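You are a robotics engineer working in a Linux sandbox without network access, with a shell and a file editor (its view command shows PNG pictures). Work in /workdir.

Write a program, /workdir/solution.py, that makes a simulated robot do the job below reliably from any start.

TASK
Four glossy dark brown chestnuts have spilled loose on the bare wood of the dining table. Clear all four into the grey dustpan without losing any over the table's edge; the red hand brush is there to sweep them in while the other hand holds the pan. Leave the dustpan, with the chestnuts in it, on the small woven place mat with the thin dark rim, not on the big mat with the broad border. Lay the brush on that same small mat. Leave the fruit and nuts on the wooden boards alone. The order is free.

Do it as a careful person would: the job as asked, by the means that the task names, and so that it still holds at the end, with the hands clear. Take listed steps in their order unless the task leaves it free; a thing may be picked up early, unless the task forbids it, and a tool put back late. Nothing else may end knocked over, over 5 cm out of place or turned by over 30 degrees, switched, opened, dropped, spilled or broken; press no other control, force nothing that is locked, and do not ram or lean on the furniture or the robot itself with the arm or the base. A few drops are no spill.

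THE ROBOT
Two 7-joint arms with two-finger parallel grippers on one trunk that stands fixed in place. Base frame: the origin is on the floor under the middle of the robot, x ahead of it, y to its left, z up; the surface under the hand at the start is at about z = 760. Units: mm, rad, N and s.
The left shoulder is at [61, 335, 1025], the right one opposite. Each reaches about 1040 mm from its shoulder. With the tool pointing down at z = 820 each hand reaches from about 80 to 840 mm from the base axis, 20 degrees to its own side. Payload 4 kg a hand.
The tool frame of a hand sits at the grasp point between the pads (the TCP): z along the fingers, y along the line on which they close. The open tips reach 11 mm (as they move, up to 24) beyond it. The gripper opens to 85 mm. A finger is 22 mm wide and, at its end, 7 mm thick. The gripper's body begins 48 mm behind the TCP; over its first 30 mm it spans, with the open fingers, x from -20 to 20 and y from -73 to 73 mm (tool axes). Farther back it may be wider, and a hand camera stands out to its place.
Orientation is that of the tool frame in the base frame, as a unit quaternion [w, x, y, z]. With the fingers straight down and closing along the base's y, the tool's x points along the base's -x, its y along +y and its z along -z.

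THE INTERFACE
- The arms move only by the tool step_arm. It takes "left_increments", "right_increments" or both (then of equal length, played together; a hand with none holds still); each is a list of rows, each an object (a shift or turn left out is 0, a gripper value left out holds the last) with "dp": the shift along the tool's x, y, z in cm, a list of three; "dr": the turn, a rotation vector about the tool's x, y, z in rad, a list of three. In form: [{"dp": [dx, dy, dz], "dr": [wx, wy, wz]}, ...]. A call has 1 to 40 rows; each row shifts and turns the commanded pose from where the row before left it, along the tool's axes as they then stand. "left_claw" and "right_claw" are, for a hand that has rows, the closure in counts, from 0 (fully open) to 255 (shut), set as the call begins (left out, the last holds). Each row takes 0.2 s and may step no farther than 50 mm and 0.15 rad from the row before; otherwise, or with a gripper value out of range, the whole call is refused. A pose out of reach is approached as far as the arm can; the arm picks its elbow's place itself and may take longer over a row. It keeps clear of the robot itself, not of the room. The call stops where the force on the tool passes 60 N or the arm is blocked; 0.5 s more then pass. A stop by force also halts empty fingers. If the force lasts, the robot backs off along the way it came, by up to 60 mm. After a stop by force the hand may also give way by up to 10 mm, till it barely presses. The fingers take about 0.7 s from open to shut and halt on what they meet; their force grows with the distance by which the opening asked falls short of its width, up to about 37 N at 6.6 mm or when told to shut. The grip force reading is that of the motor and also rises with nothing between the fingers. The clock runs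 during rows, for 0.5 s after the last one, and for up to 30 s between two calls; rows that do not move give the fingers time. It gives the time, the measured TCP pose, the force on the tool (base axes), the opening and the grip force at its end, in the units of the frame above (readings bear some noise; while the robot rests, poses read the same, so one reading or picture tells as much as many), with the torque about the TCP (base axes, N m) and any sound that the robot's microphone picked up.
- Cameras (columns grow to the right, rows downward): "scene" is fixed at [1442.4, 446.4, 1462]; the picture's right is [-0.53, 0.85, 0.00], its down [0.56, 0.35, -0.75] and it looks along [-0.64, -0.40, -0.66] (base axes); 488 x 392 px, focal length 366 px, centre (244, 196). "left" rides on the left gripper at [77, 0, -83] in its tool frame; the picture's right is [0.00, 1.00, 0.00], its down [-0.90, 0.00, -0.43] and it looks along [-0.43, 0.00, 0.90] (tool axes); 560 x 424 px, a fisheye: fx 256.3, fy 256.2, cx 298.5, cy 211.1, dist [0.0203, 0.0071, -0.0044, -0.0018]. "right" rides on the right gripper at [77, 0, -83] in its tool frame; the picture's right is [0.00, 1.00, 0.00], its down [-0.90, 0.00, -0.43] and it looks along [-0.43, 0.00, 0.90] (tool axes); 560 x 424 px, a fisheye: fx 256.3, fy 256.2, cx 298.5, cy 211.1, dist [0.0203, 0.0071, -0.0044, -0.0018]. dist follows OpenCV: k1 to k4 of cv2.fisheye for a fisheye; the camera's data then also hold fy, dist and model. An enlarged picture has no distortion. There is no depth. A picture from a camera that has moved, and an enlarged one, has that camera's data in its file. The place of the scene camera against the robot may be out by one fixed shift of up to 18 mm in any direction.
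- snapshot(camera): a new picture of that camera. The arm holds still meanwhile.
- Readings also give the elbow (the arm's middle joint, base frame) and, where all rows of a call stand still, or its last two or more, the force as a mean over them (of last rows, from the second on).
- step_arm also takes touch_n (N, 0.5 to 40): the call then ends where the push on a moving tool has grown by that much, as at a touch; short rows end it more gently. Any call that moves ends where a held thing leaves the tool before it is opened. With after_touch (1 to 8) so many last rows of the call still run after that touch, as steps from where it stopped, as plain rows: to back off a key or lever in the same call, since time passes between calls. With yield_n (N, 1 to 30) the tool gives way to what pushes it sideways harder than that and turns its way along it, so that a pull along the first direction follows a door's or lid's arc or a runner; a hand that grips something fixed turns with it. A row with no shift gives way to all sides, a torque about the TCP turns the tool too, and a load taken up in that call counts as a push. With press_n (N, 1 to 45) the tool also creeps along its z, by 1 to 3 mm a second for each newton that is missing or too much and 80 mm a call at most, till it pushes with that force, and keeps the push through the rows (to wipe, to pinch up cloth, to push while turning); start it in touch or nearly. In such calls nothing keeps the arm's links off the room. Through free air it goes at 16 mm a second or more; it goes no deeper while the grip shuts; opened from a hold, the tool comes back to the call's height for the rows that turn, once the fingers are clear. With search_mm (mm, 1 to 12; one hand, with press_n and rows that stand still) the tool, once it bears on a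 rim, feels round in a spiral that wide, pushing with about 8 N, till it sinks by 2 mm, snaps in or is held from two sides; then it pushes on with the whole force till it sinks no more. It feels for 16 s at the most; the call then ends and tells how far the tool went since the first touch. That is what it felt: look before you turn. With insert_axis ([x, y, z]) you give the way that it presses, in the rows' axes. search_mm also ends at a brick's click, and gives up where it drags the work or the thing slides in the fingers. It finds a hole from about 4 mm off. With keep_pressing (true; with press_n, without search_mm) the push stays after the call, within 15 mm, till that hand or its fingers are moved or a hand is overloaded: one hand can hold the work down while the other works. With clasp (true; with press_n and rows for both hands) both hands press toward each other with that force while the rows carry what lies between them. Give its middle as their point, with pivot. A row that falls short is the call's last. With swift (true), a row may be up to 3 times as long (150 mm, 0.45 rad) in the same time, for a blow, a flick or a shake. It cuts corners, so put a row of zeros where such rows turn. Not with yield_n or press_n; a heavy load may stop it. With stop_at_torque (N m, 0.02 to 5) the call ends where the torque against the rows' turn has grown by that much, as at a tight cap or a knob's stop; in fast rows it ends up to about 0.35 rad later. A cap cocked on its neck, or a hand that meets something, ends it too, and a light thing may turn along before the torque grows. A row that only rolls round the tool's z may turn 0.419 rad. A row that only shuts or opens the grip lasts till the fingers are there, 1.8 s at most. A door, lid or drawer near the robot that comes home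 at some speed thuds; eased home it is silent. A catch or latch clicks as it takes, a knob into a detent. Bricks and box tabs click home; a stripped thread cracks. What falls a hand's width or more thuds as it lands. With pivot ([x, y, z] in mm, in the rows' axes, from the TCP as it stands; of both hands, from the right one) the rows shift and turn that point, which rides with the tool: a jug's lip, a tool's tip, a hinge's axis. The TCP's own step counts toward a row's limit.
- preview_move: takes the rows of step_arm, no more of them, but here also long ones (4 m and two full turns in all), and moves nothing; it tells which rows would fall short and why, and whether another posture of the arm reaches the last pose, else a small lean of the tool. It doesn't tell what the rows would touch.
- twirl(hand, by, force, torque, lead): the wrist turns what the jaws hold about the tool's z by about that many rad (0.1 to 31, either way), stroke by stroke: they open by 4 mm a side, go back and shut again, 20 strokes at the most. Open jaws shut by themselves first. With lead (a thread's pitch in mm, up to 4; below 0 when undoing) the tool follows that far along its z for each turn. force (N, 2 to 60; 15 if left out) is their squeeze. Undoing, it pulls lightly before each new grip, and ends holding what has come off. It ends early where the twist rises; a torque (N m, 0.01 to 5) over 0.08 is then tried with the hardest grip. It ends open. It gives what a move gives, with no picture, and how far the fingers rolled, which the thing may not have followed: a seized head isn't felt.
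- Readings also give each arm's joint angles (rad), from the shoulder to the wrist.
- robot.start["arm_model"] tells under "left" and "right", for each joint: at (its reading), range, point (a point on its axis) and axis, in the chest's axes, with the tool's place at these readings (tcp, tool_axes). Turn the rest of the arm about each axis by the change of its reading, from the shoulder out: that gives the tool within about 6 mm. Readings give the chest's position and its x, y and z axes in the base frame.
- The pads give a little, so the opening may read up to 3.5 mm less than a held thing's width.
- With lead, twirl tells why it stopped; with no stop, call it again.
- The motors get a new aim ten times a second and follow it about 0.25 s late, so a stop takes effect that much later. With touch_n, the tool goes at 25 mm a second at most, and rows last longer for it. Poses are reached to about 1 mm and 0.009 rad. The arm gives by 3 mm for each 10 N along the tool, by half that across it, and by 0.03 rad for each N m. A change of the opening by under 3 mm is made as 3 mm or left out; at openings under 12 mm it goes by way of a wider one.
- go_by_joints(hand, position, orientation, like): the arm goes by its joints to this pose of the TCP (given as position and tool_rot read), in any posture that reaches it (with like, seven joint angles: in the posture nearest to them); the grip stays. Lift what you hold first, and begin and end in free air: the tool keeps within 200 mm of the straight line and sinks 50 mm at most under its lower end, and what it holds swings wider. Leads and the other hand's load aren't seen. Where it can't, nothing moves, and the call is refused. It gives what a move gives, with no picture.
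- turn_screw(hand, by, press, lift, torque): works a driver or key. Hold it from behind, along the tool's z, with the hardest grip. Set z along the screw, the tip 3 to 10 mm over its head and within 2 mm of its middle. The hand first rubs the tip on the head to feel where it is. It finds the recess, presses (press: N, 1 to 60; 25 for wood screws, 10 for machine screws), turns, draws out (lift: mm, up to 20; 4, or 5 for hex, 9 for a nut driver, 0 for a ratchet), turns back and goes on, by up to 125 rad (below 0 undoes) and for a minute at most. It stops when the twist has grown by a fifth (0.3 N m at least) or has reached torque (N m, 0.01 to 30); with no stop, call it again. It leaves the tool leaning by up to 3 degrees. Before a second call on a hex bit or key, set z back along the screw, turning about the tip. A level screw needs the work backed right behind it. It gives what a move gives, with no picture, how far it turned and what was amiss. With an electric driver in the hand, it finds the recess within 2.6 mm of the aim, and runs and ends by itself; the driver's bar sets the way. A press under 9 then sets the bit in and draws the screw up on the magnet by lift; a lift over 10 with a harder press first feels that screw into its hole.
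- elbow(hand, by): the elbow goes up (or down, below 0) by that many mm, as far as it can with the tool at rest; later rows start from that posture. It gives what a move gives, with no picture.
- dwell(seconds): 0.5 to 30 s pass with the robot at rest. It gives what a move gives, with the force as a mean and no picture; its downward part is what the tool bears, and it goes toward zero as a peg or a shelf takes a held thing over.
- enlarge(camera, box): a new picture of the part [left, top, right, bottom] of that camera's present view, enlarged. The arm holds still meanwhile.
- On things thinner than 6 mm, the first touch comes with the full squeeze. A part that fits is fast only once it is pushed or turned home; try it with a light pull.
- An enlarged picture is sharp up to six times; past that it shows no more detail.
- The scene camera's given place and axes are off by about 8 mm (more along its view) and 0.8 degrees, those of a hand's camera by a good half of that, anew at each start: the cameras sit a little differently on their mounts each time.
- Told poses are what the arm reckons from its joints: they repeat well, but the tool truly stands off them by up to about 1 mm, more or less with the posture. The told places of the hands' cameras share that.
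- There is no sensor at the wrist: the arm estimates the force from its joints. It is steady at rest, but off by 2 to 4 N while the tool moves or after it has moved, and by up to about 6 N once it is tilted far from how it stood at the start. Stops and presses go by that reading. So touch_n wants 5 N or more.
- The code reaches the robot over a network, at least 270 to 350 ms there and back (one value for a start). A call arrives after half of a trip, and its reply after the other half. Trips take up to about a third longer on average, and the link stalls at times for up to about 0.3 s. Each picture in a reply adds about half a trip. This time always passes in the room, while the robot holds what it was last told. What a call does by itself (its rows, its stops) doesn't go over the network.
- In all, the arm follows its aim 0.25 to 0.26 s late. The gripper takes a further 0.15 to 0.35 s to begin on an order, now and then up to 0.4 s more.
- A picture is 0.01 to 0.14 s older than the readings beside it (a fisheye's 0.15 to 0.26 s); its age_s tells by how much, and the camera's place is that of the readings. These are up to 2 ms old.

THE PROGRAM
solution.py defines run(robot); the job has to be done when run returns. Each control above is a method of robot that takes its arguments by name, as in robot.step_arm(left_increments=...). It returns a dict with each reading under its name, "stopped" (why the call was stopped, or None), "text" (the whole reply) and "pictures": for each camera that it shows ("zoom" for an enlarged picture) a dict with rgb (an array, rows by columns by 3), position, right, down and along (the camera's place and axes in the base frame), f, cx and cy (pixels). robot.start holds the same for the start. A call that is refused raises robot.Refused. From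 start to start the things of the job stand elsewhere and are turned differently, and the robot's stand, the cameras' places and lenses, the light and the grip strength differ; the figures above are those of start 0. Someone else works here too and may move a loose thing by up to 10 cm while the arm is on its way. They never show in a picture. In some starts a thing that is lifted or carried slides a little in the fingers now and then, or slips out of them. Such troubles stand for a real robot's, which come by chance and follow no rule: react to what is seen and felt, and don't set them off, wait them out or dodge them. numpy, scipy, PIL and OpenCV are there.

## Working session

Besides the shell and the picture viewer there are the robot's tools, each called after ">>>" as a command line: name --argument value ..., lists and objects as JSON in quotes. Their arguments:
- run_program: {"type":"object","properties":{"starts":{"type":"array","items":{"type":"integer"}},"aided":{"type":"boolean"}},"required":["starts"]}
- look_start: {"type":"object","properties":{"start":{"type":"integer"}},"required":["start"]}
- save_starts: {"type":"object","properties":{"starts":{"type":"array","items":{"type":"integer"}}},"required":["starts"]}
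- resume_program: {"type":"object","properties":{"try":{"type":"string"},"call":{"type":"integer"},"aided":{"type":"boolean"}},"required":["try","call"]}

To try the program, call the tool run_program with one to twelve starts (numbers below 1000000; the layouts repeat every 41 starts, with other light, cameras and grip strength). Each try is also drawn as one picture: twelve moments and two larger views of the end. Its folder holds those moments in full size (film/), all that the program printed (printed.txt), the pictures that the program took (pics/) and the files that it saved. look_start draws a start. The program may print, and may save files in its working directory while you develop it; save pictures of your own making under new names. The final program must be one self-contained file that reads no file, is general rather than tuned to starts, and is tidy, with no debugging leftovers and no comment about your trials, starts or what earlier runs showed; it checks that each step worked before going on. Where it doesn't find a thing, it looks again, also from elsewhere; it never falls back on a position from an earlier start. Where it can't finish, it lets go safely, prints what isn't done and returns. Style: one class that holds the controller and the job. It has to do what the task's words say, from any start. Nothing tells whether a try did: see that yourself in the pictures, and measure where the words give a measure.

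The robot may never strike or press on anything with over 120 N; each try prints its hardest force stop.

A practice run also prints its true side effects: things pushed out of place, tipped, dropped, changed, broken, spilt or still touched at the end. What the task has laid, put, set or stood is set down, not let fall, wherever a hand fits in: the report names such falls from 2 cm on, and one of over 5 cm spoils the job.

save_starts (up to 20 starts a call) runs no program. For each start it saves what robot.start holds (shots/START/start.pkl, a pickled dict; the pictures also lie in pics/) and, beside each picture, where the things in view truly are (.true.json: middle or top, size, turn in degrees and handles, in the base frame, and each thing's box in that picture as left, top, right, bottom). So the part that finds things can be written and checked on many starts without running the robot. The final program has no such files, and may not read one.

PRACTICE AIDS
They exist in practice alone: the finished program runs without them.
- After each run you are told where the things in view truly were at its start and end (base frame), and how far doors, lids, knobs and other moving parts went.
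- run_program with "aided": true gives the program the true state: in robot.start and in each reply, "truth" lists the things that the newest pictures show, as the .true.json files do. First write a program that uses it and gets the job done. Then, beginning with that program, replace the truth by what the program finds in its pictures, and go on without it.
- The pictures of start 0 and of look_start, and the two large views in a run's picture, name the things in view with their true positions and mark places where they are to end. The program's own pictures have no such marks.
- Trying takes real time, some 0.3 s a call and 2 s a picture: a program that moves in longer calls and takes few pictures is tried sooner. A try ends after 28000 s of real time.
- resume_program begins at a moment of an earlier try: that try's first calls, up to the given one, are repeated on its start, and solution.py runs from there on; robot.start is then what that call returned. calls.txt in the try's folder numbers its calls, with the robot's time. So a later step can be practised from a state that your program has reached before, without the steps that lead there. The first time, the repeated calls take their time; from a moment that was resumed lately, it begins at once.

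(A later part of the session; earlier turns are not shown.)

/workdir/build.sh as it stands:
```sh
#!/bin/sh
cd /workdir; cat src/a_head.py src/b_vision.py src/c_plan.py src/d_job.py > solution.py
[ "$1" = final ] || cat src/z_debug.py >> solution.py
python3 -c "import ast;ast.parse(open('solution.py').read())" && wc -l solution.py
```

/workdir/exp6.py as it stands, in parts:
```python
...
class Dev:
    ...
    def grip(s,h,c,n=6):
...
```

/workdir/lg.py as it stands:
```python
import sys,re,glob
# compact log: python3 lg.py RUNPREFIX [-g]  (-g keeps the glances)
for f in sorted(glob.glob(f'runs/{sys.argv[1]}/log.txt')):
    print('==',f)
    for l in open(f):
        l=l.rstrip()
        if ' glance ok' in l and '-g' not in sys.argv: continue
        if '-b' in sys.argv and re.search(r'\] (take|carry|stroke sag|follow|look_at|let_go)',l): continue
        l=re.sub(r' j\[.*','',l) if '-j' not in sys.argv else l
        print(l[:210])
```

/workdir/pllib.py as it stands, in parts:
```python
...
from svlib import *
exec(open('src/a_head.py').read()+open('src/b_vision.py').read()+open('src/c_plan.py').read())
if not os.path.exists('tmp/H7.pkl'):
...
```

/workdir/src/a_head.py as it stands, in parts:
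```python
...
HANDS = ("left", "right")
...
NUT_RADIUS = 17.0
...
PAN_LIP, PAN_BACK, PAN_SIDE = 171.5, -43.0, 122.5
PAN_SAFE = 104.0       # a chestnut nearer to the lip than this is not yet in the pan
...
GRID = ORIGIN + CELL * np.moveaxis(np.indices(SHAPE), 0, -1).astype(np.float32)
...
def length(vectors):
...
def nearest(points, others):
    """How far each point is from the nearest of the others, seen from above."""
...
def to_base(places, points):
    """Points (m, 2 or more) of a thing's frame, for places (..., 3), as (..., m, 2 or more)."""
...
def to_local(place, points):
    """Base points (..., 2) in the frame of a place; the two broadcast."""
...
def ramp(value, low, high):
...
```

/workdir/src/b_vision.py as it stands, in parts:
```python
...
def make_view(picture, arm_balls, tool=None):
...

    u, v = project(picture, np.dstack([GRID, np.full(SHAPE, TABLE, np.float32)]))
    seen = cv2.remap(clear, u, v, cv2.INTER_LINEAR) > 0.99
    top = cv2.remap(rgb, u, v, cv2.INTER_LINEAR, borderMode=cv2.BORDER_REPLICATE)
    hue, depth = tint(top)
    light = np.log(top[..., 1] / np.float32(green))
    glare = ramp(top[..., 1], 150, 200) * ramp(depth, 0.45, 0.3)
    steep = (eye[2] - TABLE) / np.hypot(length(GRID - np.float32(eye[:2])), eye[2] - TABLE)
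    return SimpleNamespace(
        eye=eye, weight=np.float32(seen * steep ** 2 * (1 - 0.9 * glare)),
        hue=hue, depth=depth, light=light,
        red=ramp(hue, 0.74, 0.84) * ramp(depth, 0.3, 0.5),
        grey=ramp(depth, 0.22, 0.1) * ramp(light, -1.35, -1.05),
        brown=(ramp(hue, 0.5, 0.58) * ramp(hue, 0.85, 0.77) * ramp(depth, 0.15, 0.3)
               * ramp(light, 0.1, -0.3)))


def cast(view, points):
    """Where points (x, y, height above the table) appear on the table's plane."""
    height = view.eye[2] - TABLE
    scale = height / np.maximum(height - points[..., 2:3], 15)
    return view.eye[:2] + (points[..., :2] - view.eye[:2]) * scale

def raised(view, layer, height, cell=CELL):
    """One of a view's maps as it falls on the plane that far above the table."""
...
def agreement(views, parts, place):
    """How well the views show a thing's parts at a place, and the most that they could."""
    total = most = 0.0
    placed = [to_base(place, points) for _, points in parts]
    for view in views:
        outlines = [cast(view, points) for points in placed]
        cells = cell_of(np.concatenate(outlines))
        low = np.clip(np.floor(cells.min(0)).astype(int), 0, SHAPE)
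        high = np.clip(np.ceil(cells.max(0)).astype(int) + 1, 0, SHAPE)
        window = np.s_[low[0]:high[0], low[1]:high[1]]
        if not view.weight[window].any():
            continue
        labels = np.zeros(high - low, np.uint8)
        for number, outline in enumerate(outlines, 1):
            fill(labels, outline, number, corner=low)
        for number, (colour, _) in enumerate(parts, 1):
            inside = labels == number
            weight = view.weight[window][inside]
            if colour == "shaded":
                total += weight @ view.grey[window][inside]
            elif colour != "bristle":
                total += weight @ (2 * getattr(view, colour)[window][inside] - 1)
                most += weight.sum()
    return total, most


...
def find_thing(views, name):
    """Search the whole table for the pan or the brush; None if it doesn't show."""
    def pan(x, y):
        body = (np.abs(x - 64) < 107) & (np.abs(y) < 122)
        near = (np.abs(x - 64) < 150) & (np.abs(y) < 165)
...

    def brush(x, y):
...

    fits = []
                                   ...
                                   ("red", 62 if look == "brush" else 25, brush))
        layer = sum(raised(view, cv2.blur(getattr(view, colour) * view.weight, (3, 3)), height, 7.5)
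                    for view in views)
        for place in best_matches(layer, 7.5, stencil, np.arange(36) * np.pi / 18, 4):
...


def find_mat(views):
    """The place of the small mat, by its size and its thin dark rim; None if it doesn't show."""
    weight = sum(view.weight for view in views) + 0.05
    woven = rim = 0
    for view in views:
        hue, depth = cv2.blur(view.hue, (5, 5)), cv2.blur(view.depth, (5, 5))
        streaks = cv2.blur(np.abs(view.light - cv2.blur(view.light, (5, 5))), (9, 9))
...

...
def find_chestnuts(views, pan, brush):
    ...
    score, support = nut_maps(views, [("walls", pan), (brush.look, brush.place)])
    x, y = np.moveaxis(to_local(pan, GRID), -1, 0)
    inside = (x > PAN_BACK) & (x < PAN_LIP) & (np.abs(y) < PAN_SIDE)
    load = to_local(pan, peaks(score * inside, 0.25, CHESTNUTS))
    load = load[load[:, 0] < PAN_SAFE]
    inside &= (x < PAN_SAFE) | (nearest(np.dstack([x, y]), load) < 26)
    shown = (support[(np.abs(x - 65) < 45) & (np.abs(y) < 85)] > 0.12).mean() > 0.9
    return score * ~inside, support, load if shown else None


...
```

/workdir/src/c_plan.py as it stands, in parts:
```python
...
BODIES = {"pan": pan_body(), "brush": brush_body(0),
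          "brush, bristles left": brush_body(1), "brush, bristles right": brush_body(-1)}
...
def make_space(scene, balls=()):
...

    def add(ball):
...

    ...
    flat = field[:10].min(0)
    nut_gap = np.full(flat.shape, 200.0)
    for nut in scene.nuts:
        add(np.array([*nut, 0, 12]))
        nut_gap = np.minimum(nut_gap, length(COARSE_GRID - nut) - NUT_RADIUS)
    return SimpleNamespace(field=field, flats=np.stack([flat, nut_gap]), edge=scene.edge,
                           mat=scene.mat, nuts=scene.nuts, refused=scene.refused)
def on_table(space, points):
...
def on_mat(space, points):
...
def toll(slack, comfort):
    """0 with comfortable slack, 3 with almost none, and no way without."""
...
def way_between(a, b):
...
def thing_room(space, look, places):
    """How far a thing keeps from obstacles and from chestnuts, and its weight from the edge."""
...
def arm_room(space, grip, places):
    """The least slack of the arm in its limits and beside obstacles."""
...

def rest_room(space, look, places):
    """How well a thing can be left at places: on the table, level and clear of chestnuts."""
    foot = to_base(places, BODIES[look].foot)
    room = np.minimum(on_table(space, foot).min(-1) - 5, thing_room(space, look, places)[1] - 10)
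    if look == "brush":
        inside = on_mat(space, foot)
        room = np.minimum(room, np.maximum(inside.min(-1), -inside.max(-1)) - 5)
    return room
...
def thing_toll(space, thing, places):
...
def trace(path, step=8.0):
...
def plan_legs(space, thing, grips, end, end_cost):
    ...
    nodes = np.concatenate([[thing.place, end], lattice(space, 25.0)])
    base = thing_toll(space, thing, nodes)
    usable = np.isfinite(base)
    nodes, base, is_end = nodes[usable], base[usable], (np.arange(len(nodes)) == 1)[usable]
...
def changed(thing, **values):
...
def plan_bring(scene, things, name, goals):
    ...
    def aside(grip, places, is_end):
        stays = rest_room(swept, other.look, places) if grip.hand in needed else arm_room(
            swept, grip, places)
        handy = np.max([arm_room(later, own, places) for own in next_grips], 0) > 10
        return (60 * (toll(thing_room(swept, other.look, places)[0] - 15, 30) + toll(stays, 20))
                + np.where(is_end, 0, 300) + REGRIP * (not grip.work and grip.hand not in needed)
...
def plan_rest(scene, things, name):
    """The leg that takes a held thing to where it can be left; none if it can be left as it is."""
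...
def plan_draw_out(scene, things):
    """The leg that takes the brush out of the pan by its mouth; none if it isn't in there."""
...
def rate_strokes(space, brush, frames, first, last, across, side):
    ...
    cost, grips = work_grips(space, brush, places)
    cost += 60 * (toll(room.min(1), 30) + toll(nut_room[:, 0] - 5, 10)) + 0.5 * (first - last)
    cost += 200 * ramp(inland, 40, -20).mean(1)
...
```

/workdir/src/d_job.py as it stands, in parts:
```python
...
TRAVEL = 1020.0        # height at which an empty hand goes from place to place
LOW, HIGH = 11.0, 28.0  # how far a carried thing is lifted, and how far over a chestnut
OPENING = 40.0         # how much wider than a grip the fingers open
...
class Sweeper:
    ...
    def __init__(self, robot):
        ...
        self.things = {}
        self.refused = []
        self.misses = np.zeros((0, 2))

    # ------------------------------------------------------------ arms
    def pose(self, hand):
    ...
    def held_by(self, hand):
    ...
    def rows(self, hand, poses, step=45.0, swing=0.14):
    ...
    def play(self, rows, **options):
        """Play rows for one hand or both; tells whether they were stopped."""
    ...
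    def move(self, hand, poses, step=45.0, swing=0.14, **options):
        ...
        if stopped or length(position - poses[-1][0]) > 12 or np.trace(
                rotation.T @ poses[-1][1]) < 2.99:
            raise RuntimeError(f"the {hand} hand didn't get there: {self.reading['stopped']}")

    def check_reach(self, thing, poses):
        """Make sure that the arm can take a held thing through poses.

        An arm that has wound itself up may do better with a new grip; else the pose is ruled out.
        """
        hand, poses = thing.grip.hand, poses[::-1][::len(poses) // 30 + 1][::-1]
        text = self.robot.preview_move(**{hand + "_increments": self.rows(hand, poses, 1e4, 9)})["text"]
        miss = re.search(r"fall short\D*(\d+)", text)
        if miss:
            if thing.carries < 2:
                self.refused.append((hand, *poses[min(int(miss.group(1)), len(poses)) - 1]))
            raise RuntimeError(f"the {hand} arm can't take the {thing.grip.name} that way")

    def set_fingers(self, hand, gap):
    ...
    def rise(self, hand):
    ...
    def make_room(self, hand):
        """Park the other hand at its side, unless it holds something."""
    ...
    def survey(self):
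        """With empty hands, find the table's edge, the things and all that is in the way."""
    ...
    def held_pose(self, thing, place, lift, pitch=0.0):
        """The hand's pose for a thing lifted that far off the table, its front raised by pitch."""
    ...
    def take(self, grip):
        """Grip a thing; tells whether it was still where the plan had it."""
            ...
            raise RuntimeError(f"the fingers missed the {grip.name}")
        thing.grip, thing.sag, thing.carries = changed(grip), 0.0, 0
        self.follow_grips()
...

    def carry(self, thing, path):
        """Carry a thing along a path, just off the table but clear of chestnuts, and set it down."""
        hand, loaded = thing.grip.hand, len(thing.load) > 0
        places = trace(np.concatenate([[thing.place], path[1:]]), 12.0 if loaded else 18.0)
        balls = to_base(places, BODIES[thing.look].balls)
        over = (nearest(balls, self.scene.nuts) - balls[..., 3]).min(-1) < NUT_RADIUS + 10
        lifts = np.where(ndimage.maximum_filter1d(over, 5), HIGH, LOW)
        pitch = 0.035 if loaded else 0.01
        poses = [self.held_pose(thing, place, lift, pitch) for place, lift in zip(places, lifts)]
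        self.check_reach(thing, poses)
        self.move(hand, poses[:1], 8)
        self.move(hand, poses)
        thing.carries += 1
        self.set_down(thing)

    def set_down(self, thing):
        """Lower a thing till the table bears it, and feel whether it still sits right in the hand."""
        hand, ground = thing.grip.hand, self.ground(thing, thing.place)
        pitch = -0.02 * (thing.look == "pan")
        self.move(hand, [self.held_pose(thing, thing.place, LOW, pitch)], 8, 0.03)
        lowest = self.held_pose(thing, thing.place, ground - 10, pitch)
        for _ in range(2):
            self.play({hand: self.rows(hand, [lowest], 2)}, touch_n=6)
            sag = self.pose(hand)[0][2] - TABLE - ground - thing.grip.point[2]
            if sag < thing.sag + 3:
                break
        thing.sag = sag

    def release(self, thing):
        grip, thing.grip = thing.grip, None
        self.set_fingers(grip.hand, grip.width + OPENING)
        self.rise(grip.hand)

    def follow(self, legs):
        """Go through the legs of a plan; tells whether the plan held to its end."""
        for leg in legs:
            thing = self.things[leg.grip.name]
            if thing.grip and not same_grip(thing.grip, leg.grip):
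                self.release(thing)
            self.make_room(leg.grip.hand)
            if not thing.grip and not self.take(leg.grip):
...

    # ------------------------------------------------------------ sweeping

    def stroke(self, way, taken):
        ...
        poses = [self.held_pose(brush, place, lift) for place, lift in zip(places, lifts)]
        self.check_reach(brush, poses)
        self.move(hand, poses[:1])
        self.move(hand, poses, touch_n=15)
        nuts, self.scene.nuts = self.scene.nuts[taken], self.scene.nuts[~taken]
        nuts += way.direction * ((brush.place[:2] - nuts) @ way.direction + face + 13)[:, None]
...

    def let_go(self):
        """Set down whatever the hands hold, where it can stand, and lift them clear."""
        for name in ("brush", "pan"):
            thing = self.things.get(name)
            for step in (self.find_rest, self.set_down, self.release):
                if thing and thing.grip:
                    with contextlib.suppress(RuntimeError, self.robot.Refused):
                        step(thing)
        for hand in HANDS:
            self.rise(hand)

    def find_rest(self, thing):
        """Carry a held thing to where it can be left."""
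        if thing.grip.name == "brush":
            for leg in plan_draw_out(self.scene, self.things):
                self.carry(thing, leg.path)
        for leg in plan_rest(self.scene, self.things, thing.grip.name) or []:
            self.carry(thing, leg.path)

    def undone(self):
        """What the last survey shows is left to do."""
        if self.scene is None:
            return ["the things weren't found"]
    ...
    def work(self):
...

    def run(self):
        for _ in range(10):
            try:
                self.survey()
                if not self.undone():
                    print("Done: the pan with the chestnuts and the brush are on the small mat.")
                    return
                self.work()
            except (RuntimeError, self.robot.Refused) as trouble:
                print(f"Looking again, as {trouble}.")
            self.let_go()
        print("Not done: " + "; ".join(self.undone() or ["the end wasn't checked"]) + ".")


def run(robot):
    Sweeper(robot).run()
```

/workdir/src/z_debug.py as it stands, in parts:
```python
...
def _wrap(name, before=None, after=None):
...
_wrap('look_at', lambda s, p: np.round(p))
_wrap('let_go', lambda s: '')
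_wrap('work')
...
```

View /workdir/tmp/m1.png

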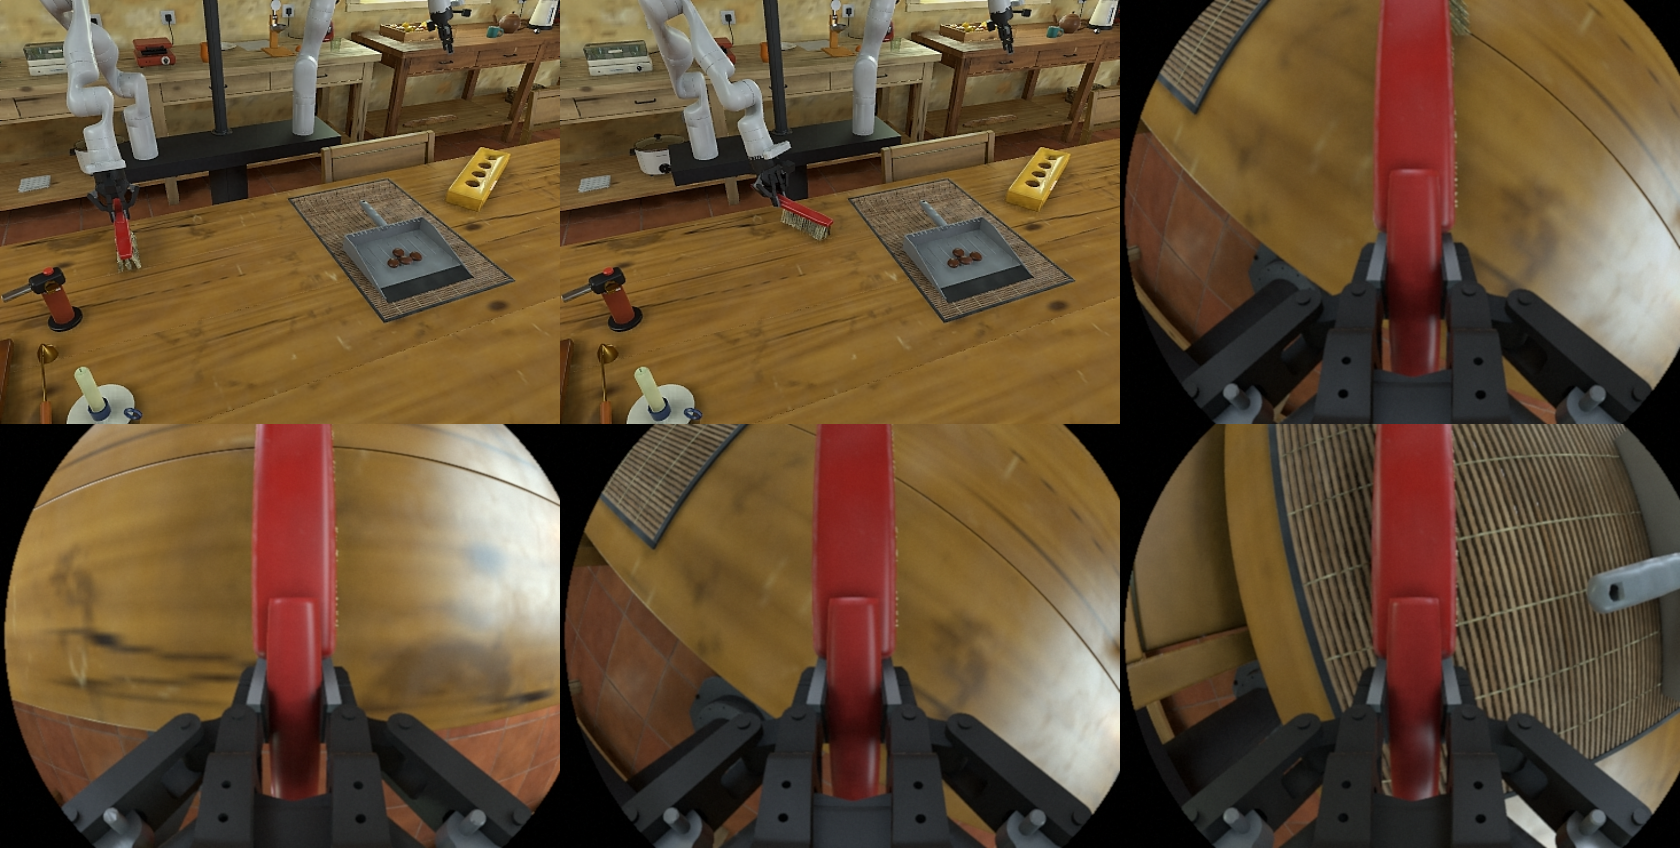

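```bash
cd /workdir && grep -h -c PREVIEW runs/01[345]*/log.txt | tr '\n' ' '; grep -h "CHANGED\|EXC\|STOP" runs/01[345]*/log.txt | cut -c1-130 | sort | uniq | head -20; cp -r src src_v15 && python3 - <<'E'
import re
def sub(f,a,b,n=1):
    s=open(f).read(); assert s.count(a)>=1,(f,a); assert n==0 or s.count(a)==n,(f,a,s.count(a)); open(f,'w').write(s.replace(a,b))
J='src/d_job.py'; P='src/c_plan.py'; V='src/b_vision.py'
sub(J,"LOW, HIGH = 11.0, 28.0  # how far a carried thing is lifted, and how far over a chestnut",
      "LOW = 11.0             # how far a carried thing is lifted\nHIGH = 32.0            # and how far over chestnuts and edges, enough for one that droops")
sub(J,"""        self.refused = []
        self.misses = np.zeros((0, 2))
""","""        self.snags, self.refused = [], []
        self.misses = np.zeros((0, 2))
        self.carries = 0
""")
sub(J,"""                rotation.T @ poses[-1][1]) < 2.99:
            raise RuntimeError(f"the {hand} hand didn't get there: {self.reading['stopped']}")

    def check_reach(self, thing, poses):
        \"\"\"Make sure that the arm can take a held thing through poses.

        An arm that has wound itself up may do better with a new grip; else the pose is ruled out.
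        \"\"\"
""","""                rotation.T @ poses[-1][1]) < 2.99:
            self.note_snag(hand, position, rotation)
            raise RuntimeError(f"the {hand} hand didn't get there: {self.reading['stopped']}")

    def note_snag(self, hand, position, rotation):
        \"\"\"A pose at which a hand fails for the second time is kept out of later plans.\"\"\"
        if any(other == hand and length(spot - position) < 40 for other, spot in self.snags):
            self.refused.append((hand, position, rotation))
        self.snags.append((hand, position))

    def check_reach(self, thing, poses):
        \"\"\"Make sure that the arm can take a held thing through poses.\"\"\"
""")
sub(J,"""            if thing.carries < 2:
                self.refused.append((hand, *poses[min(int(miss.group(1)), len(poses)) - 1]))
""","""            self.note_snag(hand, *poses[min(int(miss.group(1)), len(poses)) - 1])
""")
sub(J,"thing.grip, thing.sag, thing.carries = changed(grip), 0.0, 0","thing.grip, thing.sag, thing.down = changed(grip), 0.0, True")
s=open(J).read()
a=s.index("    def carry(self"); b=s.index("    # ------------------------------------------------------------ sweeping")
s=s[:a]+'''    def carry(self, thing, path):
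        """Carry a thing along a path, just off the table but well over chestnuts and edges."""
        hand, loaded = thing.grip.hand, len(thing.load) > 0
        places = trace(np.concatenate([[thing.place], path[1:]]), 12.0 if loaded else 18.0)
        balls = to_base(places, BODIES[thing.look].balls)
        inside = on_mat(self.scene, balls)
        over = (((nearest(balls, self.scene.nuts) - balls[..., 3]).min(-1) < NUT_RADIUS + 10)
                | ((inside.max(-1) > -25) & (inside.min(-1) < 15))
                | (footing(self.scene, thing.look, places) < 0))
        lifts = np.where(ndimage.maximum_filter1d(over, 5), HIGH, LOW)
        pitch = 0.035 if loaded else 0.01
        poses = [self.held_pose(thing, place, lift, pitch) for place, lift in zip(places, lifts)]
        self.check_reach(thing, poses)
        thing.down = False
        self.move(hand, poses[:1], 8)
        self.move(hand, poses)
        self.carries += 1

    def set_down(self, thing):
        """Lower a thing till the table bears it, which also tells how it sits in the fingers."""
        hand, ground, expected = thing.grip.hand, self.ground(thing, thing.place), thing.sag
        pitch = -0.02 * (thing.look == "pan")
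        position, rotation = self.held_pose(thing, thing.place, ground - expected, pitch)
        self.move(hand, [(np.append(position[:2], self.pose(hand)[0][2]), rotation)], 8, 0.03)
        for _ in range(3):
            borne = self.play({hand: self.rows(hand, [(position - [0, 0, 8], rotation)], 2)}, touch_n=6)
            thing.sag = max(self.pose(hand)[0][2] - position[2], -2)
            if thing.sag < expected + 3:
                break
        if not borne or thing.sag > expected + 7:
            self.note_snag(hand, position, rotation)
            suspect = to_base(thing.place, BODIES[thing.look].middle)
            self.scene.nuts = np.concatenate([self.scene.nuts, suspect])
            raise RuntimeError(f"the {thing.grip.name} has slid in the fingers or stands on something")
        thing.down = True

    def release(self, thing):
        if not thing.down:
            self.set_down(thing)
        grip, thing.grip = thing.grip, None
        self.set_fingers(grip.hand, grip.width + OPENING)
        self.rise(grip.hand)

    def follow(self, legs):
        """Go through the legs of a plan; tells whether the plan held to its end."""
        for leg in legs:
            thing = self.things[leg.grip.name]
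            self.make_room(leg.grip.hand)
            if not thing.grip and not self.take(leg.grip):
                return False
            if way_between(trace(leg.path), thing.place).max() > 5:
                self.carry(thing, leg.path)
            if leg.leave:
                self.release(thing)
            elif not thing.down and can_stand(self.scene, thing):
                self.set_down(thing)
        return True

'''+s[b:]
a=s.index("    def let_go(self"); b=s.index("    def undone(self")
s=s[:a]+'''    def let_go(self):
        """Set down whatever the hands hold, where it can stand, and lift them clear."""
        for name, thing in reversed(self.things.items()):
            for tries_left in range(4, -1, -1):
                with contextlib.suppress(RuntimeError, self.robot.Refused):
                    if thing.grip and tries_left:
                        self.find_rest(thing)
                    if thing.grip and footing(self.scene, thing.look, thing.place) > -20:
                        self.release(thing)
        for hand in HANDS:
            if not self.held_by(hand):
                self.rise(hand)

    def find_rest(self, thing):
        """Carry a held thing to where it can be left."""
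        if thing.grip.name == "brush":
            for leg in plan_draw_out(self.scene, self.things):
                self.carry(thing, leg.path)
        for leg in plan_rest(self.scene, self.things, thing.grip.name) or []:
            self.carry(thing, leg.path)

'''+s[b:]
s=s.replace("for name, thing in reversed(self.things.items()):","for thing in reversed(self.things.values()):")
a=s.index("    def run(self"); b=s.index("def run(robot)")
s=s[:a]+'''    def run(self):
        idle = 0
        for _ in range(12):
            carries = self.carries
            try:
                self.survey()
                if not self.undone():
                    print("Done: the pan with the chestnuts and the brush are on the small mat.")
                    return
                self.work()
            except (RuntimeError, self.robot.Refused) as trouble:
                print(f"Looking again, as {trouble}.")
            self.let_go()
            idle = idle + 1 if self.carries == carries else 0
            if idle == 4 or any(map(self.held_by, HANDS)):
                break
        print("Not done: " + "; ".join(self.undone() or ["the end wasn't checked"]) + ".")


'''+s[b:]
s=s.replace("""        self.check_reach(brush, poses)
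        self.move(hand, poses[:1])
""","""        self.check_reach(brush, poses)
        brush.down = False
        self.move(hand, poses[:1], 6)
""")
open(J,'w').write(s)

sub(P,'''def rest_room(space, look, places):
    """How well a thing can be left at places: on the table, level and clear of chestnuts."""
    foot = to_base(places, BODIES[look].foot)
    room = np.minimum(on_table(space, foot).min(-1) - 5, thing_room(space, look, places)[1] - 10)
    if look == "brush":
        inside = on_mat(space, foot)
''','''def footing(space, look, places):
    """How far a thing's foot keeps from the table's edge."""
    return on_table(space, to_base(places, BODIES[look].foot)).min(-1)


def can_stand(scene, thing):
    """Whether a held thing may be lowered onto the table where it is."""
    balls = to_base(thing.place, BODIES[thing.look].balls)
    return ((nearest(balls, scene.nuts) - balls[:, 3]).min() > NUT_RADIUS
            and (thing.look == "pan" or footing(scene, thing.look, thing.place) > 0))


def rest_room(space, look, places):
    """How well a thing can be left at places: on the table, level and clear of chestnuts."""
    room = np.minimum(footing(space, look, places) - 5, thing_room(space, look, places)[1] - 12)
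    if look == "brush":
        inside = on_mat(space, to_base(places, BODIES[look].foot))
''')
sub(P,'''        stays = rest_room(swept, other.look, places) if grip.hand in needed else arm_room(
            swept, grip, places)
''','''        stays = rest_room(swept, other.look, places)
        if grip.hand not in needed:
            stays = np.minimum(stays, arm_room(swept, grip, places))
''')
sub(P,"toll(nut_room[:, 0] - 5, 10)","toll(nut_room[:, 0] - 7, 8)")
E
grep -n "carries\|sag" src/z_debug.py simjob.py | cut -c1-160; cat simjob.py | head -70
```

```text
0 0 0 0 0 0 0 0 0 0 0 0 0 0 0 0 0 [1045 c472] EXC in survey RuntimeError("can't find the brush") | pan(701,49,-76) brush, bristles left(527,-134,123) nuts (542,-280
[155 c65] EXC in follow RuntimeError('the pan has slid in the fingers') | pan(707,73,-105) brush(650,274,45) nuts (575,-260) (555,
[232 c100] EXC in follow RuntimeError('the pan has slid in the fingers') | pan(715,-79,-90) brush(656,-358,0) nuts (715,-305) (812
[267 c120] glance CHANGED  (462,-655) (280,-615) (280,-450) load (73,-4) Epan(-8,0,-0.2 z794 t1) Ebrush(-4,-1,0.2 z799 t0) Enuts 6
[267 c91] glance CHANGED  (632,-290) (548,-292) (548,-370) (518,-85) load  Ebrush(-2,-21,5.0 z790 t173) Enuts 3 4 2 209
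[298 c137] glance CHANGED  (258,-640) (280,-450) load (71,-34) (61,1) Epan(-8,1,-0.1 z794 t1) Ebrush(-4,1,-0.2 z799 t0) Enuts 6 17
[326 c138] EXC in glance RuntimeError('the brush has shifted in the fingers') | pan(711,69,-105) brush(594,-131,-15) nuts (550,-11
[363 c124] glance CHANGED  (542,-280) (625,-280) (545,-355) (518,-85) load 
[375 c178] EXC in glance RuntimeError('the brush has shifted in the fingers') | pan(800,-49,-75) brush(669,-475,-30) nuts (795,-48
[445 c152] EXC in glance RuntimeError("the brush isn't where it was") | pan(701,49,-75) brush, bristles left(527,-134,123) nuts (5
[523 c192] EXC in survey RuntimeError("can't find the brush") | pan(701,49,-76) brush, bristles left(527,-134,123) nuts (542,-280)
[589 c227] EXC in survey RuntimeError("can't find the brush") | pan(701,49,-76) brush, bristles left(527,-134,123) nuts (542,-280)
[610 c260] glance CHANGED  (1042,-355) load (75,27) (75,-61) (70,-36) Ebrush(-5,1,0.2 z799 t0) Enuts 8
[654 c262] EXC in survey RuntimeError("can't find the brush") | pan(701,49,-76) brush, bristles left(527,-134,123) nuts (542,-280)
[722 c297] EXC in survey RuntimeError("can't find the brush") | pan(701,49,-76) brush, bristles left(527,-134,123) nuts (542,-280)
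[787 c332] EXC in survey RuntimeError("can't find the brush") | pan(701,49,-76) brush, bristles left(527,-134,123) nuts (542,-280)
[852 c367] EXC in survey RuntimeError("can't find the brush") | pan(701,49,-76) brush, bristles left(527,-134,123) nuts (542,-280)
[915 c402] EXC in survey RuntimeError("can't find the brush") | pan(701,49,-76) brush, bristles left(527,-134,123) nuts (542,-280)
[980 c437] EXC in survey RuntimeError("can't find the brush") | pan(701,49,-76) brush, bristles left(527,-134,123) nuts (542,-280)
src/z_debug.py:54:_wrap('carry', None, lambda s, r, t, p: t.look + ' ' + ''.join(_ps(x) for x in p[1:]) + f" sag {t.sag:.1f} j{np.round(s.reading[t.grip.hand+'_
src/z_debug.py:55:_wrap('stroke', lambda s, w, t: f"{'IN' if w.inside else 'gather'} {w.taken.sum()} cost {w.cost:.0f} {_ps(w.stroke[0])}->{_ps(w.stroke[-1])}",
src/z_debug.py:76:        _L(r.job, f'END real {time.time()-t0:.0f}s pictures {len(_shots)} mem {__import__("resource").getrusage(0).ru_maxrss//1024} ' + ' '.jo
from pllib import *
import argparse
ap=argparse.ArgumentParser(); ap.add_argument('s',nargs='*',type=int); ap.add_argument('-v',action='store_true'); ap.add_argument('-p',type=int,default=0); ap.add_argument('-l',type=int,default=0)
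A=ap.parse_args()
def short(legs): return ''.join((l.grip.name[0].upper() if l.grip.hand=='left' else l.grip.name[0])+('.' if l.leave else '') for l in legs)
def drawlegs(sc,T,legs,way=None):
    im=canvas(sc)
    for n in T: thing(im,n,T[n].place,(0,0,0),2)
    for l in legs:
        for p in trace(l.path,60.): thing(im,l.grip.name,p,(255,150,150) if l.grip.name=='pan' else (150,150,255),1)
        thing(im,l.grip.name,l.path[-1],(255,0,0) if l.grip.name=='pan' else (0,0,255),2,l.grip)
    if way is not None: thing(im,'brush',way.stroke[-1],(0,200,255),2,way.grip)
    cv2.putText(im,short(legs),(10,30),0,1,(0,0,0),2)
    return im
def perturb(sc,T,rng):
    for _ in range(200):
        k=rng.integers(0,4); d=heading(rng.uniform(0,6.3))*rng.uniform(50,100)
        if k<2:
            n=('pan','brush')[k]; p=T[n].place+[*d,rng.uniform(-.4,.4)]; sp=make_space(sc,balls_of(T[OTHER[n]]))
            if min(thing_room(sp,n,p)[0],rest_room(sp,n,p))>0: T[n].place=p; return n
        else:
            i=rng.integers(0,4); p=sc.nuts[i]+d; sp=make_space(sc,np.concatenate([balls_of(t) for t in T.values()]))
            if on_table(sp,p)>28 and sample(sp.flats,p,COARSE).min()>15: sc.nuts[i]=p; return 'nut'
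for s in A.s or range(41):
    sc,T=scene_of(s); o=f'{s:2d} '; t0=time.time(); ims=[]
    if A.p: o+=perturb(sc,T,np.random.default_rng(A.p*100+s))+' '
    if A.l: T['brush'].look='brush, bristles '+('left' if A.l>0 else 'right')
    for it in range(12):
        if not len(sc.nuts): break
        r=plan_sweep(sc,T)
        if r is None: o+='FAIL'; ims.append(drawlegs(sc,T,[])); break
        way,legs=r; ims.append(drawlegs(sc,T,legs,way)); T=after(T,legs)
        o+=f"{short(legs)}[{'S' if way.inside else 'g'}{way.taken.sum()} {way.cost:.0f}] "
        d=way.stroke[-1,:2]-way.stroke[0,:2]; d/=length(d); face=BODIES[T['brush'].look].face
        if way.inside:
            T['pan'].load=np.concatenate([T['pan'].load,[(60,y) for y in to_local(way.pan,sc.nuts[way.taken])[:,1]]]); sc.nuts=sc.nuts[~way.taken]
            T['brush'].place=way.stroke[-1]-[*(d*(PAN_LIP+25-DEEP)),0]
        else:
            for i in np.flatnonzero(way.taken): sc.nuts[i]+=d*((way.stroke[-1,:2]-sc.nuts[i])@d+face+13)
            T['brush'].place=way.stroke[-1]-[*(d*30),0]
    else: o+='LOOP'
    if not len(sc.nuts):
        legs=plan_tidy(sc,T)
        if legs is None: o+='TIDYFAIL'; ims.append(drawlegs(sc,T,[]))
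        else:
            ims.append(drawlegs(sc,T,legs)); T=after(T,legs); o+='| '+short(legs)+' m'+' '.join(f'{mat_margin(sc,t.look,t.place):.0f}' for t in T.values())
    print(o,f'{time.time()-t0:.0f}s',flush=True)
    if A.v: montage(ims,3,f'tmp/p{s}.png',0.55)
```

```bash
cd /workdir && cat > ed.py <<'E'
J='src/d_job.py'; P='src/c_plan.py'; V='src/b_vision.py'; H='src/a_head.py'; Z='src/z_debug.py'
def sub(f,a,b,n=1):
    s=open(f).read(); assert s.count(a)>=1,(f,a); assert n==0 or s.count(a)==n,(f,a,s.count(a)); open(f,'w').write(s.replace(a,b))
def between(f,a,b,new):
    s=open(f).read(); i=s.index(a); j=s.index(b,i); open(f,'w').write(s[:i]+new+s[j:])
E
python3 - <<'E'
from ed import *
between(P,"def can_stand(","def rest_room(",'''def nut_gap(scene, look, places):
    """How far a thing keeps from the chestnuts."""
    balls = to_base(places, BODIES[look].balls)
    return (nearest(balls, scene.nuts) - balls[..., 3]).min(-1) - NUT_RADIUS


''')
sub(P,"nut_gap = np.full(flat.shape, 200.0)","nuts = np.full(flat.shape, 200.0)")
sub(P,"nut_gap = np.minimum(nut_gap, length","nuts = np.minimum(nuts, length")
sub(P,"np.stack([flat, nut_gap])","np.stack([flat, nuts])")
sub(J,'''        balls = to_base(places, BODIES[thing.look].balls)
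        inside = on_mat(self.scene, balls)
        over = (((nearest(balls, self.scene.nuts) - balls[..., 3]).min(-1) < NUT_RADIUS + 10)
                | ((inside.max(-1) > -25) & (inside.min(-1) < 15))
                | (footing(self.scene, thing.look, places) < 0))
''','''        inside = on_mat(self.scene, to_base(places, BODIES[thing.look].balls))
        over = ((nut_gap(self.scene, thing.look, places) < 10)
                | (footing(self.scene, thing.look, places) < 0)
                | ((inside.max(-1) > -25) & (inside.min(-1) < 15)))
''')
between(J,"    def set_down(self","    def follow(self",'''    def lower(self, thing):
        """Lower a thing till it is borne; tells whether that was at the height expected."""
        hand, ground, expected = thing.grip.hand, self.ground(thing, thing.place), thing.sag
        pitch = -0.02 * (thing.look == "pan")
        position, rotation = self.held_pose(thing, thing.place, ground - expected, pitch)
        self.move(hand, [(np.append(position[:2], self.pose(hand)[0][2]), rotation)], 8, 0.03)
        for _ in range(3):
            thing.down = self.play(
                {hand: self.rows(hand, [(position - [0, 0, 9], rotation)], 2)}, touch_n=6)
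            thing.sag = max(self.pose(hand)[0][2] - position[2], -2)
            if thing.sag < expected + 3:
                break
        return thing.down and thing.sag < expected + 7

    def set_down(self, thing):
        """Stand a held thing on the table. Where that feels wrong, a chestnut may lie under it."""
        if nut_gap(self.scene, thing.look, thing.place) < -3:
            raise RuntimeError(f"a chestnut lies where the {thing.grip.name} was to stand")
        if not thing.down and not self.lower(thing):
            self.note_snag(thing.grip.hand, *self.pose(thing.grip.hand))
            suspect = to_base(thing.place, BODIES[thing.look].middle)
            self.scene.nuts = np.concatenate([self.scene.nuts, suspect])
            raise RuntimeError(f"the {thing.grip.name} has slid in the fingers or stands on something")

    def release(self, thing):
        grip, thing.grip = thing.grip, None
        self.set_fingers(grip.hand, grip.width + OPENING)
        self.rise(grip.hand)

''')
sub(J,'''            if leg.leave:
                self.release(thing)
            elif not thing.down and can_stand(self.scene, thing):
                self.set_down(thing)
''','''            if not thing.down and (leg.leave or thing.look == "pan"
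                                   or footing(self.scene, thing.look, thing.place) > 0):
                self.set_down(thing)
            if leg.leave:
                self.release(thing)
''')
sub(J,'''        if not thing.down and not self.lower(thing):''','''        if not self.lower(thing):''')
between(J,"    def let_go(self","    def undone(self",'''    def let_go(self):
        """Set down whatever the hands hold, where it can stand, and lift them clear."""
        for thing in reversed(self.things.values()):
            for _ in range(4):
                with contextlib.suppress(RuntimeError, self.robot.Refused):
                    if thing.grip:
                        self.find_rest(thing)
                        self.release(thing)
            with contextlib.suppress(RuntimeError, self.robot.Refused):
                if thing.grip and footing(self.scene, thing.look, thing.place) > -20:
                    self.lower(thing)
                    self.release(thing)
        for hand in HANDS:
            if not self.held_by(hand):
                self.rise(hand)

    def find_rest(self, thing):
        """Stand a held thing where it can be left."""
        if thing.grip.name == "brush":
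            for leg in plan_draw_out(self.scene, self.things):
                self.carry(thing, leg.path)
        legs = plan_rest(self.scene, self.things, thing.grip.name)
        if legs is None:
            raise RuntimeError(f"there is no room for the {thing.grip.name}")
        for leg in legs:
            self.carry(thing, leg.path)
        if not thing.down:
            self.set_down(thing)

''')
# leaner views
sub(V,'''    return SimpleNamespace(
        eye=eye, weight=np.float32(seen * steep ** 2 * (1 - 0.9 * glare)),
        hue=hue, depth=depth, light=light,
''','''    maps = dict(
        weight=seen * steep ** 2 * (1 - 0.9 * glare), hue=hue, depth=depth, light=light,
''')
sub(V,'''               * ramp(light, 0.1, -0.3)))
''','''               * ramp(light, 0.1, -0.3)))
    return SimpleNamespace(eye=eye, **{name: np.float16(layer) for name, layer in maps.items()})


def widened(view):
    """A view with its maps, which are kept at half precision, fit for filtering."""
    return SimpleNamespace(**{name: np.float32(layer) for name, layer in vars(view).items()})
''')
sub(V,"weight = view.weight[window][inside]","weight = np.float32(view.weight[window][inside])")
sub(V,'''        layer = sum(raised(view, cv2.blur(getattr(view, colour) * view.weight, (3, 3)), height, 7.5)
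                    for view in views)''','''        layer = sum(raised(view, cv2.blur(getattr(view, colour) * view.weight, (3, 3)), height, 7.5)
                    for view in map(widened, views))''')
sub(V,'''    weight = sum(view.weight for view in views) + 0.05
    woven = rim = 0
    for view in views:
''','''    weight, woven, rim = 0.05, 0, 0
    for view in map(widened, views):
        weight += view.weight
''')
sub(V,'''    for view in views:
        shown =''','''    for view in map(widened, views):
        shown =''')
sub(V,'''    for view in views:
        wood =''','''    for view in map(widened, views):
        wood =''')
sub(Z,'''_wrap('let_go',''','''_wrap('lower', None, lambda s, r, t: f"{'ok' if r else 'WRONG'} sag {t.sag:.1f}")
_wrap('let_go',''')
sub(Z,'''+ f" sag {t.sag:.1f} j{''','''+ f" j{''')
E
sed -i 's/(take|carry|stroke sag|/(take|carry|lower ok|stroke sag|/' lg.py; cat test_survey.py | head -50; cat pllib.py | head -20
```

```text
from svlib import *
for s in (list(map(int,sys.argv[1:])) or ALL):
    V=views(s)[:-1]; t0=time.time(); o=f'{s:2d} '; F={}
    for n,k in (('pan','dustpan'),('brush','hand brush')):
        r=F[n]=find_thing(V,n)
        if r is None: o+=f'| {n} NONE '; continue
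        e=to_local(tr(s,k)[0],r.place); o+=f'| {r.look} {e[0]:3.0f} {e[1]:3.0f} {np.degrees(wrap(r.place[2]-tr(s,k)[0][2])):4.1f} q{r.quality:.2f} '
    m=find_mat(V); M=tr(s,'bamboo place mat')[0]
    if m is None: o+='| mat NONE'
    else:
        e=m-M; o+=f'| mat {e[0]:3.0f} {e[1]:3.0f} {np.degrees(wrap(2*(e[2]+np.pi/2))/2):4.1f}'
    E=find_edge(V); o+=f'| edge {to_local(E,M)[0]:.0f} {np.degrees(E[2]):.1f}'
    N,sup=nut_maps(V,[(F['brush'].look,F['brush'].place)]); N[to_local(E,GRID)[...,0]<5]=0
    P=peaks(N,0.1,7); T=np.array(tr(s,'chestnut'))[:,:2]
    print(o,f't {time.time()-t0:.1f}')
    print('     ',' '.join((f'[{p[2]:.2f} e{length(T-p[:2]).min():.0f} s{sample(sup,p):.1f}]' if length(T-p[:2]).min()<20 else f'X{p[2]:.2f}({p[0]:.0f},{p[1]:.0f})') for p in P))
import sys,time,pickle,os
from svlib import *
exec(open('src/a_head.py').read()+open('src/b_vision.py').read()+open('src/c_plan.py').read())
if not os.path.exists('tmp/H7.pkl'):
    V,pan,br,m,E,P,H=world(7); pickle.dump((H,tr(7,'bamboo place mat')[0]),open('tmp/H7.pkl','wb'))
H7,M7=pickle.load(open('tmp/H7.pkl','rb'))
def scene_of(s):
    M=tr(s,'bamboo place mat')[0]
    loc=to_local(M,COARSE_GRID); src=to_base(M7,loc.reshape(-1,2)).reshape(loc.shape)
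    H=sample(H7,src,COARSE); mat=M-[0,0,np.pi/2]
    e=to_local(mat,COARSE_GRID)
    H=np.where((e[...,0]<-325)&((e[...,0]<-430)|(e[...,1]<-20)),0,H)
    H[(COARSE_GRID[...,0]<230)&(np.abs(COARSE_GRID[...,1])<470)]=110
    H=np.float32(H)
    sc=SimpleNamespace(heights=H,field=obstacle_field(H),mat=mat,edge=in_frame(mat,-325,0,0),nuts=np.array(tr(s,'chestnut'))[:,:2],refused=[])
    return sc,{n:SimpleNamespace(look=n,place=tr(s,k)[0],grip=None,load=np.zeros((0,2))) for n,k in (('pan','dustpan'),('brush','hand brush'))}
def px(p,k=2.0): 
    p=np.asarray(p); return np.int32(np.stack([(1100-p[...,1])/k,(1300-p[...,0])/k],-1))
def canvas(sc):
    X,Y=np.meshgrid(np.arange(1300,100,-2.),np.arange(1100,-1100,-2.),indexing='ij'); G=np.stack([X,Y],-1)
```

```bash
cd /workdir && python3 - <<'E'
from ed import *
sub(P,"    base = thing_toll(space, thing, nodes)\n","    base = np.concatenate([thing_toll(space, thing, part) for part in np.array_split(nodes, 10)])\n")
E
python3 memtest.py 015_start1036; (python3 simjob.py $(seq 0 2 40) > tmp/s0.txt 2>&1 & python3 simjob.py $(seq 1 2 39) > tmp/s1.txt 2>&1; wait) & sleep 560; cat tmp/s0.txt tmp/s1.txt | sort -n | cut -c1-130
```

```text
import 103 103 0.0s
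load 116 116 0.0s
survey 331 218 6.6s
{'pan': array([ 992.94296632, -206.29834588,    3.14159265]), 'brush': array([967.02927165,  -5.2851969 ,   3.02620804])} [[602.5, -315.0], [787.5, -285.0], [737.5, -542.5], [725.0, -177.5]] [863.5 226.5   0. ]
sweep 331 259 22.3s
tidy 331 259 24.2s
Still running in the background as job /tmp/bash_jobs.1000/9e766220fdb5 (pid 15128).
```

```bash
cd /workdir && python3 - <<'E'
from ed import *
sub(V,'''    x, y = np.moveaxis(to_local(pan, GRID), -1, 0)
    inside = (x > PAN_BACK)''','''    local = np.float32(to_local(pan, GRID))
    x, y = np.moveaxis(local, -1, 0)
    inside = (x > PAN_BACK)''')
sub(V,"    inside &= (x < PAN_SAFE) | (nearest(np.dstack([x, y]), load) < 26)\n","    inside[inside] = (x[inside] < PAN_SAFE) | (nearest(local[inside], load) < 26)\n")
E
python3 memtest.py 015_start1036; cat tmp/s0.txt tmp/s1.txt | sort -n | cut -c1-130
```

```text
import 103 102 0.0s
load 115 116 0.0s
survey 331 218 7.0s
{'pan': array([ 992.94296632, -206.29834588,    3.14159265]), 'brush': array([967.02927165,  -5.2851969 ,   3.02620804])} [[602.5, -315.0], [787.5, -285.0], [737.5, -542.5], [725.0, -177.5]] [863.5 226.5   0. ]
sweep 331 200 22.8s
tidy 331 251 24.8s
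 0 p.Pb.b[S2 590] Pb[S2 857] | P.b. m36 34 13s
 1 b.p.Pb[S1 689] bP[S1 558] bP[S2 299] | P.b. m42 10 23s
 2 b.p.Pb[S3 390] bP[S1 556] | P.b. m32 40 19s
 3 b.p.Pb[S1 842] Pb[g1 838] b[S1 199] b[g1 693] b[S1 164] bP[g1 857] b[S1 158] | P.b. m52 44 23s
 4 B.p.Pb[g1 1067] b[S1 207] b[g1 763] Pb[S1 640] bP[S1 531] Pb[g1 915] b[S1 170] | P.b. m42 20 22s
 5 b.p.Pb[S2 335] b[S1 212] bP[S1 566] | P.b. m52 38 23s
 6 b.p.Pb[S3 253] bP[S1 501] | P.b. m42 36 18s
 7 b.p.Pb[S1 784] b[g1 528] b[S1 147] bP[S1 696] Pb[g1 1010] b[S1 129] | P.b. m34 46 25s
 8 b.p.Pb[S1 628] b[S1 259] bP[S1 461] b[g1 816] b[S1 173] | P.b. m36 30 20s
 9 b.p.Pb[S1 708] bP[S2 342] b[g1 603] b[S1 138] | P.b. m52 44 20s
10 b.p.Pb[S2 633] bP[S1 537] Pb[S1 661] | P.b. m36 36 21s
11 B.p.Pb[S2 394] bP[S1 575] bP[S1 607] | P.b. m36 20 24s
12 bP.P[S1 636] b[S1 396] bP[S1 484] bP[g1 1358] b[S1 428] | P.b. m44 36 18s
13 b.p.Pb[S2 489] b[S1 397] Pb[S1 444] | P.b. m34 40 17s
14 b.p.Pb[S2 803] bP[S1 521] b[g1 574] b[S1 177] | P.b. m42 16 18s
15 bb.p.Pb[S2 458] b[S1 340] bP[S1 510] | P.b. m52 36 17s
16 b.p.Pb[S2 474] b[S2 15] | P.b. m42 40 20s
17 b.p.Pb[S1 814] b[g1 526] b[S1 183] b[g1 613] b[S1 179] FAIL 15s
18 b.p.Pb[S1 676] bP[S1 711] Pb[S1 822] b[S1 765] | P.b. m42 34 22s
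19 b.Bp.p[g2 1748] Bp[S2 157] B.p.Pb[S1 1770] Pb[g1 1671] Pb[g1 1065] b[S1 151] | Pb.P. m33 36 24s
20 b.p.Pb[S2 446] bP[S2 334] | P.b. m42 36 18s
21 B.p.Pb[S1 805] bP[S3 325] | P.b. m52 44 17s
22 bP.P[S1 781] bP[S1 485] Pb[g1 1256] Pb[g1 1025] b[S1 229] Pb[g1 1580] P.P.b.Bp[g1 2573] B[S1 144] | B.p.P. m43 44 50s
23 b.p.Pb[S1 815] bP[S1 810] bP[S2 274] | P.b. m44 30 39s
24 b.p.Pb[g1 1420] b[S1 464] b[g1 1376] Pb[g1 1142] Pb[S1 628] b[g1 647] b[S1 273] b[g1 1225] bP[S1 624] | P.b. m33 26 23s
25 b.p.Pb[S2 508] b[S1 374] bP[S1 511] | P.b. m42 36 18s
26 b.bb.p.Pb[S1 676] Pb[g1 940] b[S1 174] Pb[g1 836] b[S1 122] Pb[g1 1009] b[S1 247] | P.b. m52 38 30s
27 b.p.Pb.b[S2 398] b[S1 278] b[g1 780] b[S1 111] | P.b. m42 30 16s
28 bb.p.Pb[g1 937] b[S3 -174] Pb[g1 1028] b[S1 184] | P.b. m36 36 18s
29 bP.P[S1 609] bP[S1 505] b[g2 688] b[S2 -164] | P.b. m52 36 16s
30 b.p.Pb[S2 475] bP[S1 509] Pb[g1 846] b[S1 174] | P.b. m36 40 23s
31 b.p.Pb[S3 514] bP[S1 466] | P.b. m36 36 16s
32 B.p.Pb[S3 313] Pb[g1 881] b[S1 156] | P.b. m32 30 15s
33 b.bP.P[g1 918] b[S1 153] b[g2 543] b[S2 -147] Pb[S1 894] | P.b. m42 36 15s
34 bb.p.Pb[S2 391] bP[S1 508] Pb[S1 943] | P.b. m42 38 19s
35 b.p.Pb[S2 718] bP[S1 534] bP[S1 514] | P.b. m32 30 22s
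36 b.bP.P[S3 417] bP[S1 524] | P.b. m42 10 15s
37 b.p.Pb[S2 698] Pb[S1 449] b[S1 233] | P.b. m52 38 17s
38 b.bP.P[S1 649] Pb[g2 1025] b[S2 -124] b[g1 582] b[S1 175] | P.b. m36 44 22s
39 b.p.Pb[S2 577] bP[S1 437] bP[g1 1282] b[S1 272] | P.b. m42 38 19s
40 bb.p.Pb[S1 620] bP[S1 504] bP[S1 749] Pb[g1 916] b[S1 153] | P.b. m42 40 26s
```

```bash
cd /workdir && ./build.sh && python3 -m pyflakes solution.py 2>/dev/null | head
```

```text
1684 solution.py
```

>>> resume_program --try "runs/008_start21" --call 33 --aided true

```text
start 21: the program ran to its end; ended at 403 s after 149 calls; force stops 0; side effects: none; picture: runs/018_start21/film.png
truly, at the start (base frame, mm): chestnut middle [516.0, -83.0, 769.0], turned -76.0 degrees; dustpan top [843.0, -283.0, 765.0], turned -176.0 degrees; chestnut middle [630.0, -292.0, 770.0], turned -106.0 degrees; chestnut middle [546.0, -289.0, 769.0], turned -163.0 degrees; chestnut middle [546.0, -370.0, 769.0], turned 74.0 degrees; dustpan middle [881.0, -281.0, 792.0], turned -176.0 degrees; bamboo place mat middle [810.0, 230.0, 762.0], turned 90.0 degrees; hand brush middle [750.0, -47.0, 799.0], turned 5.0 degrees
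truly, at the end (base frame, mm): chestnut middle [941.0, 199.0, 777.0], turned 59.0 degrees; dustpan top [884.0, 212.0, 768.0], turned 30.0 degrees; chestnut middle [909.0, 243.0, 777.0], turned 45.0 degrees; chestnut middle [916.0, 214.0, 777.0], turned 44.0 degrees; chestnut middle [878.0, 301.0, 777.0], turned -113.0 degrees; dustpan middle [851.0, 193.0, 795.0], turned 30.0 degrees; bamboo place mat middle [810.0, 230.0, 762.0], turned 90.0 degrees; hand brush middle [623.0, 182.0, 781.0], turned 79.0 degrees; tealight block middle [662.0, 685.0, 785.0], turned -57.0 degrees
truly, parts that move: torch spark button slides from 0 (shut) to 4 (open) mm: -0 at the start, -0 to -0 on the way, -0 at the end; torch gas valve turns from 0 (shut) to 90 (open) degrees: 0 at the start, 0 to 0 on the way, 0 at the end
Looking again, as the right hand didn't get there: stopped in row 11 (right hand): the force on the tool changed by as much as was asked; the commanded pose now lies on the row's line, as far along as the tool got.
Done: the pan with the chestnuts and the brush are on the small mat.
```

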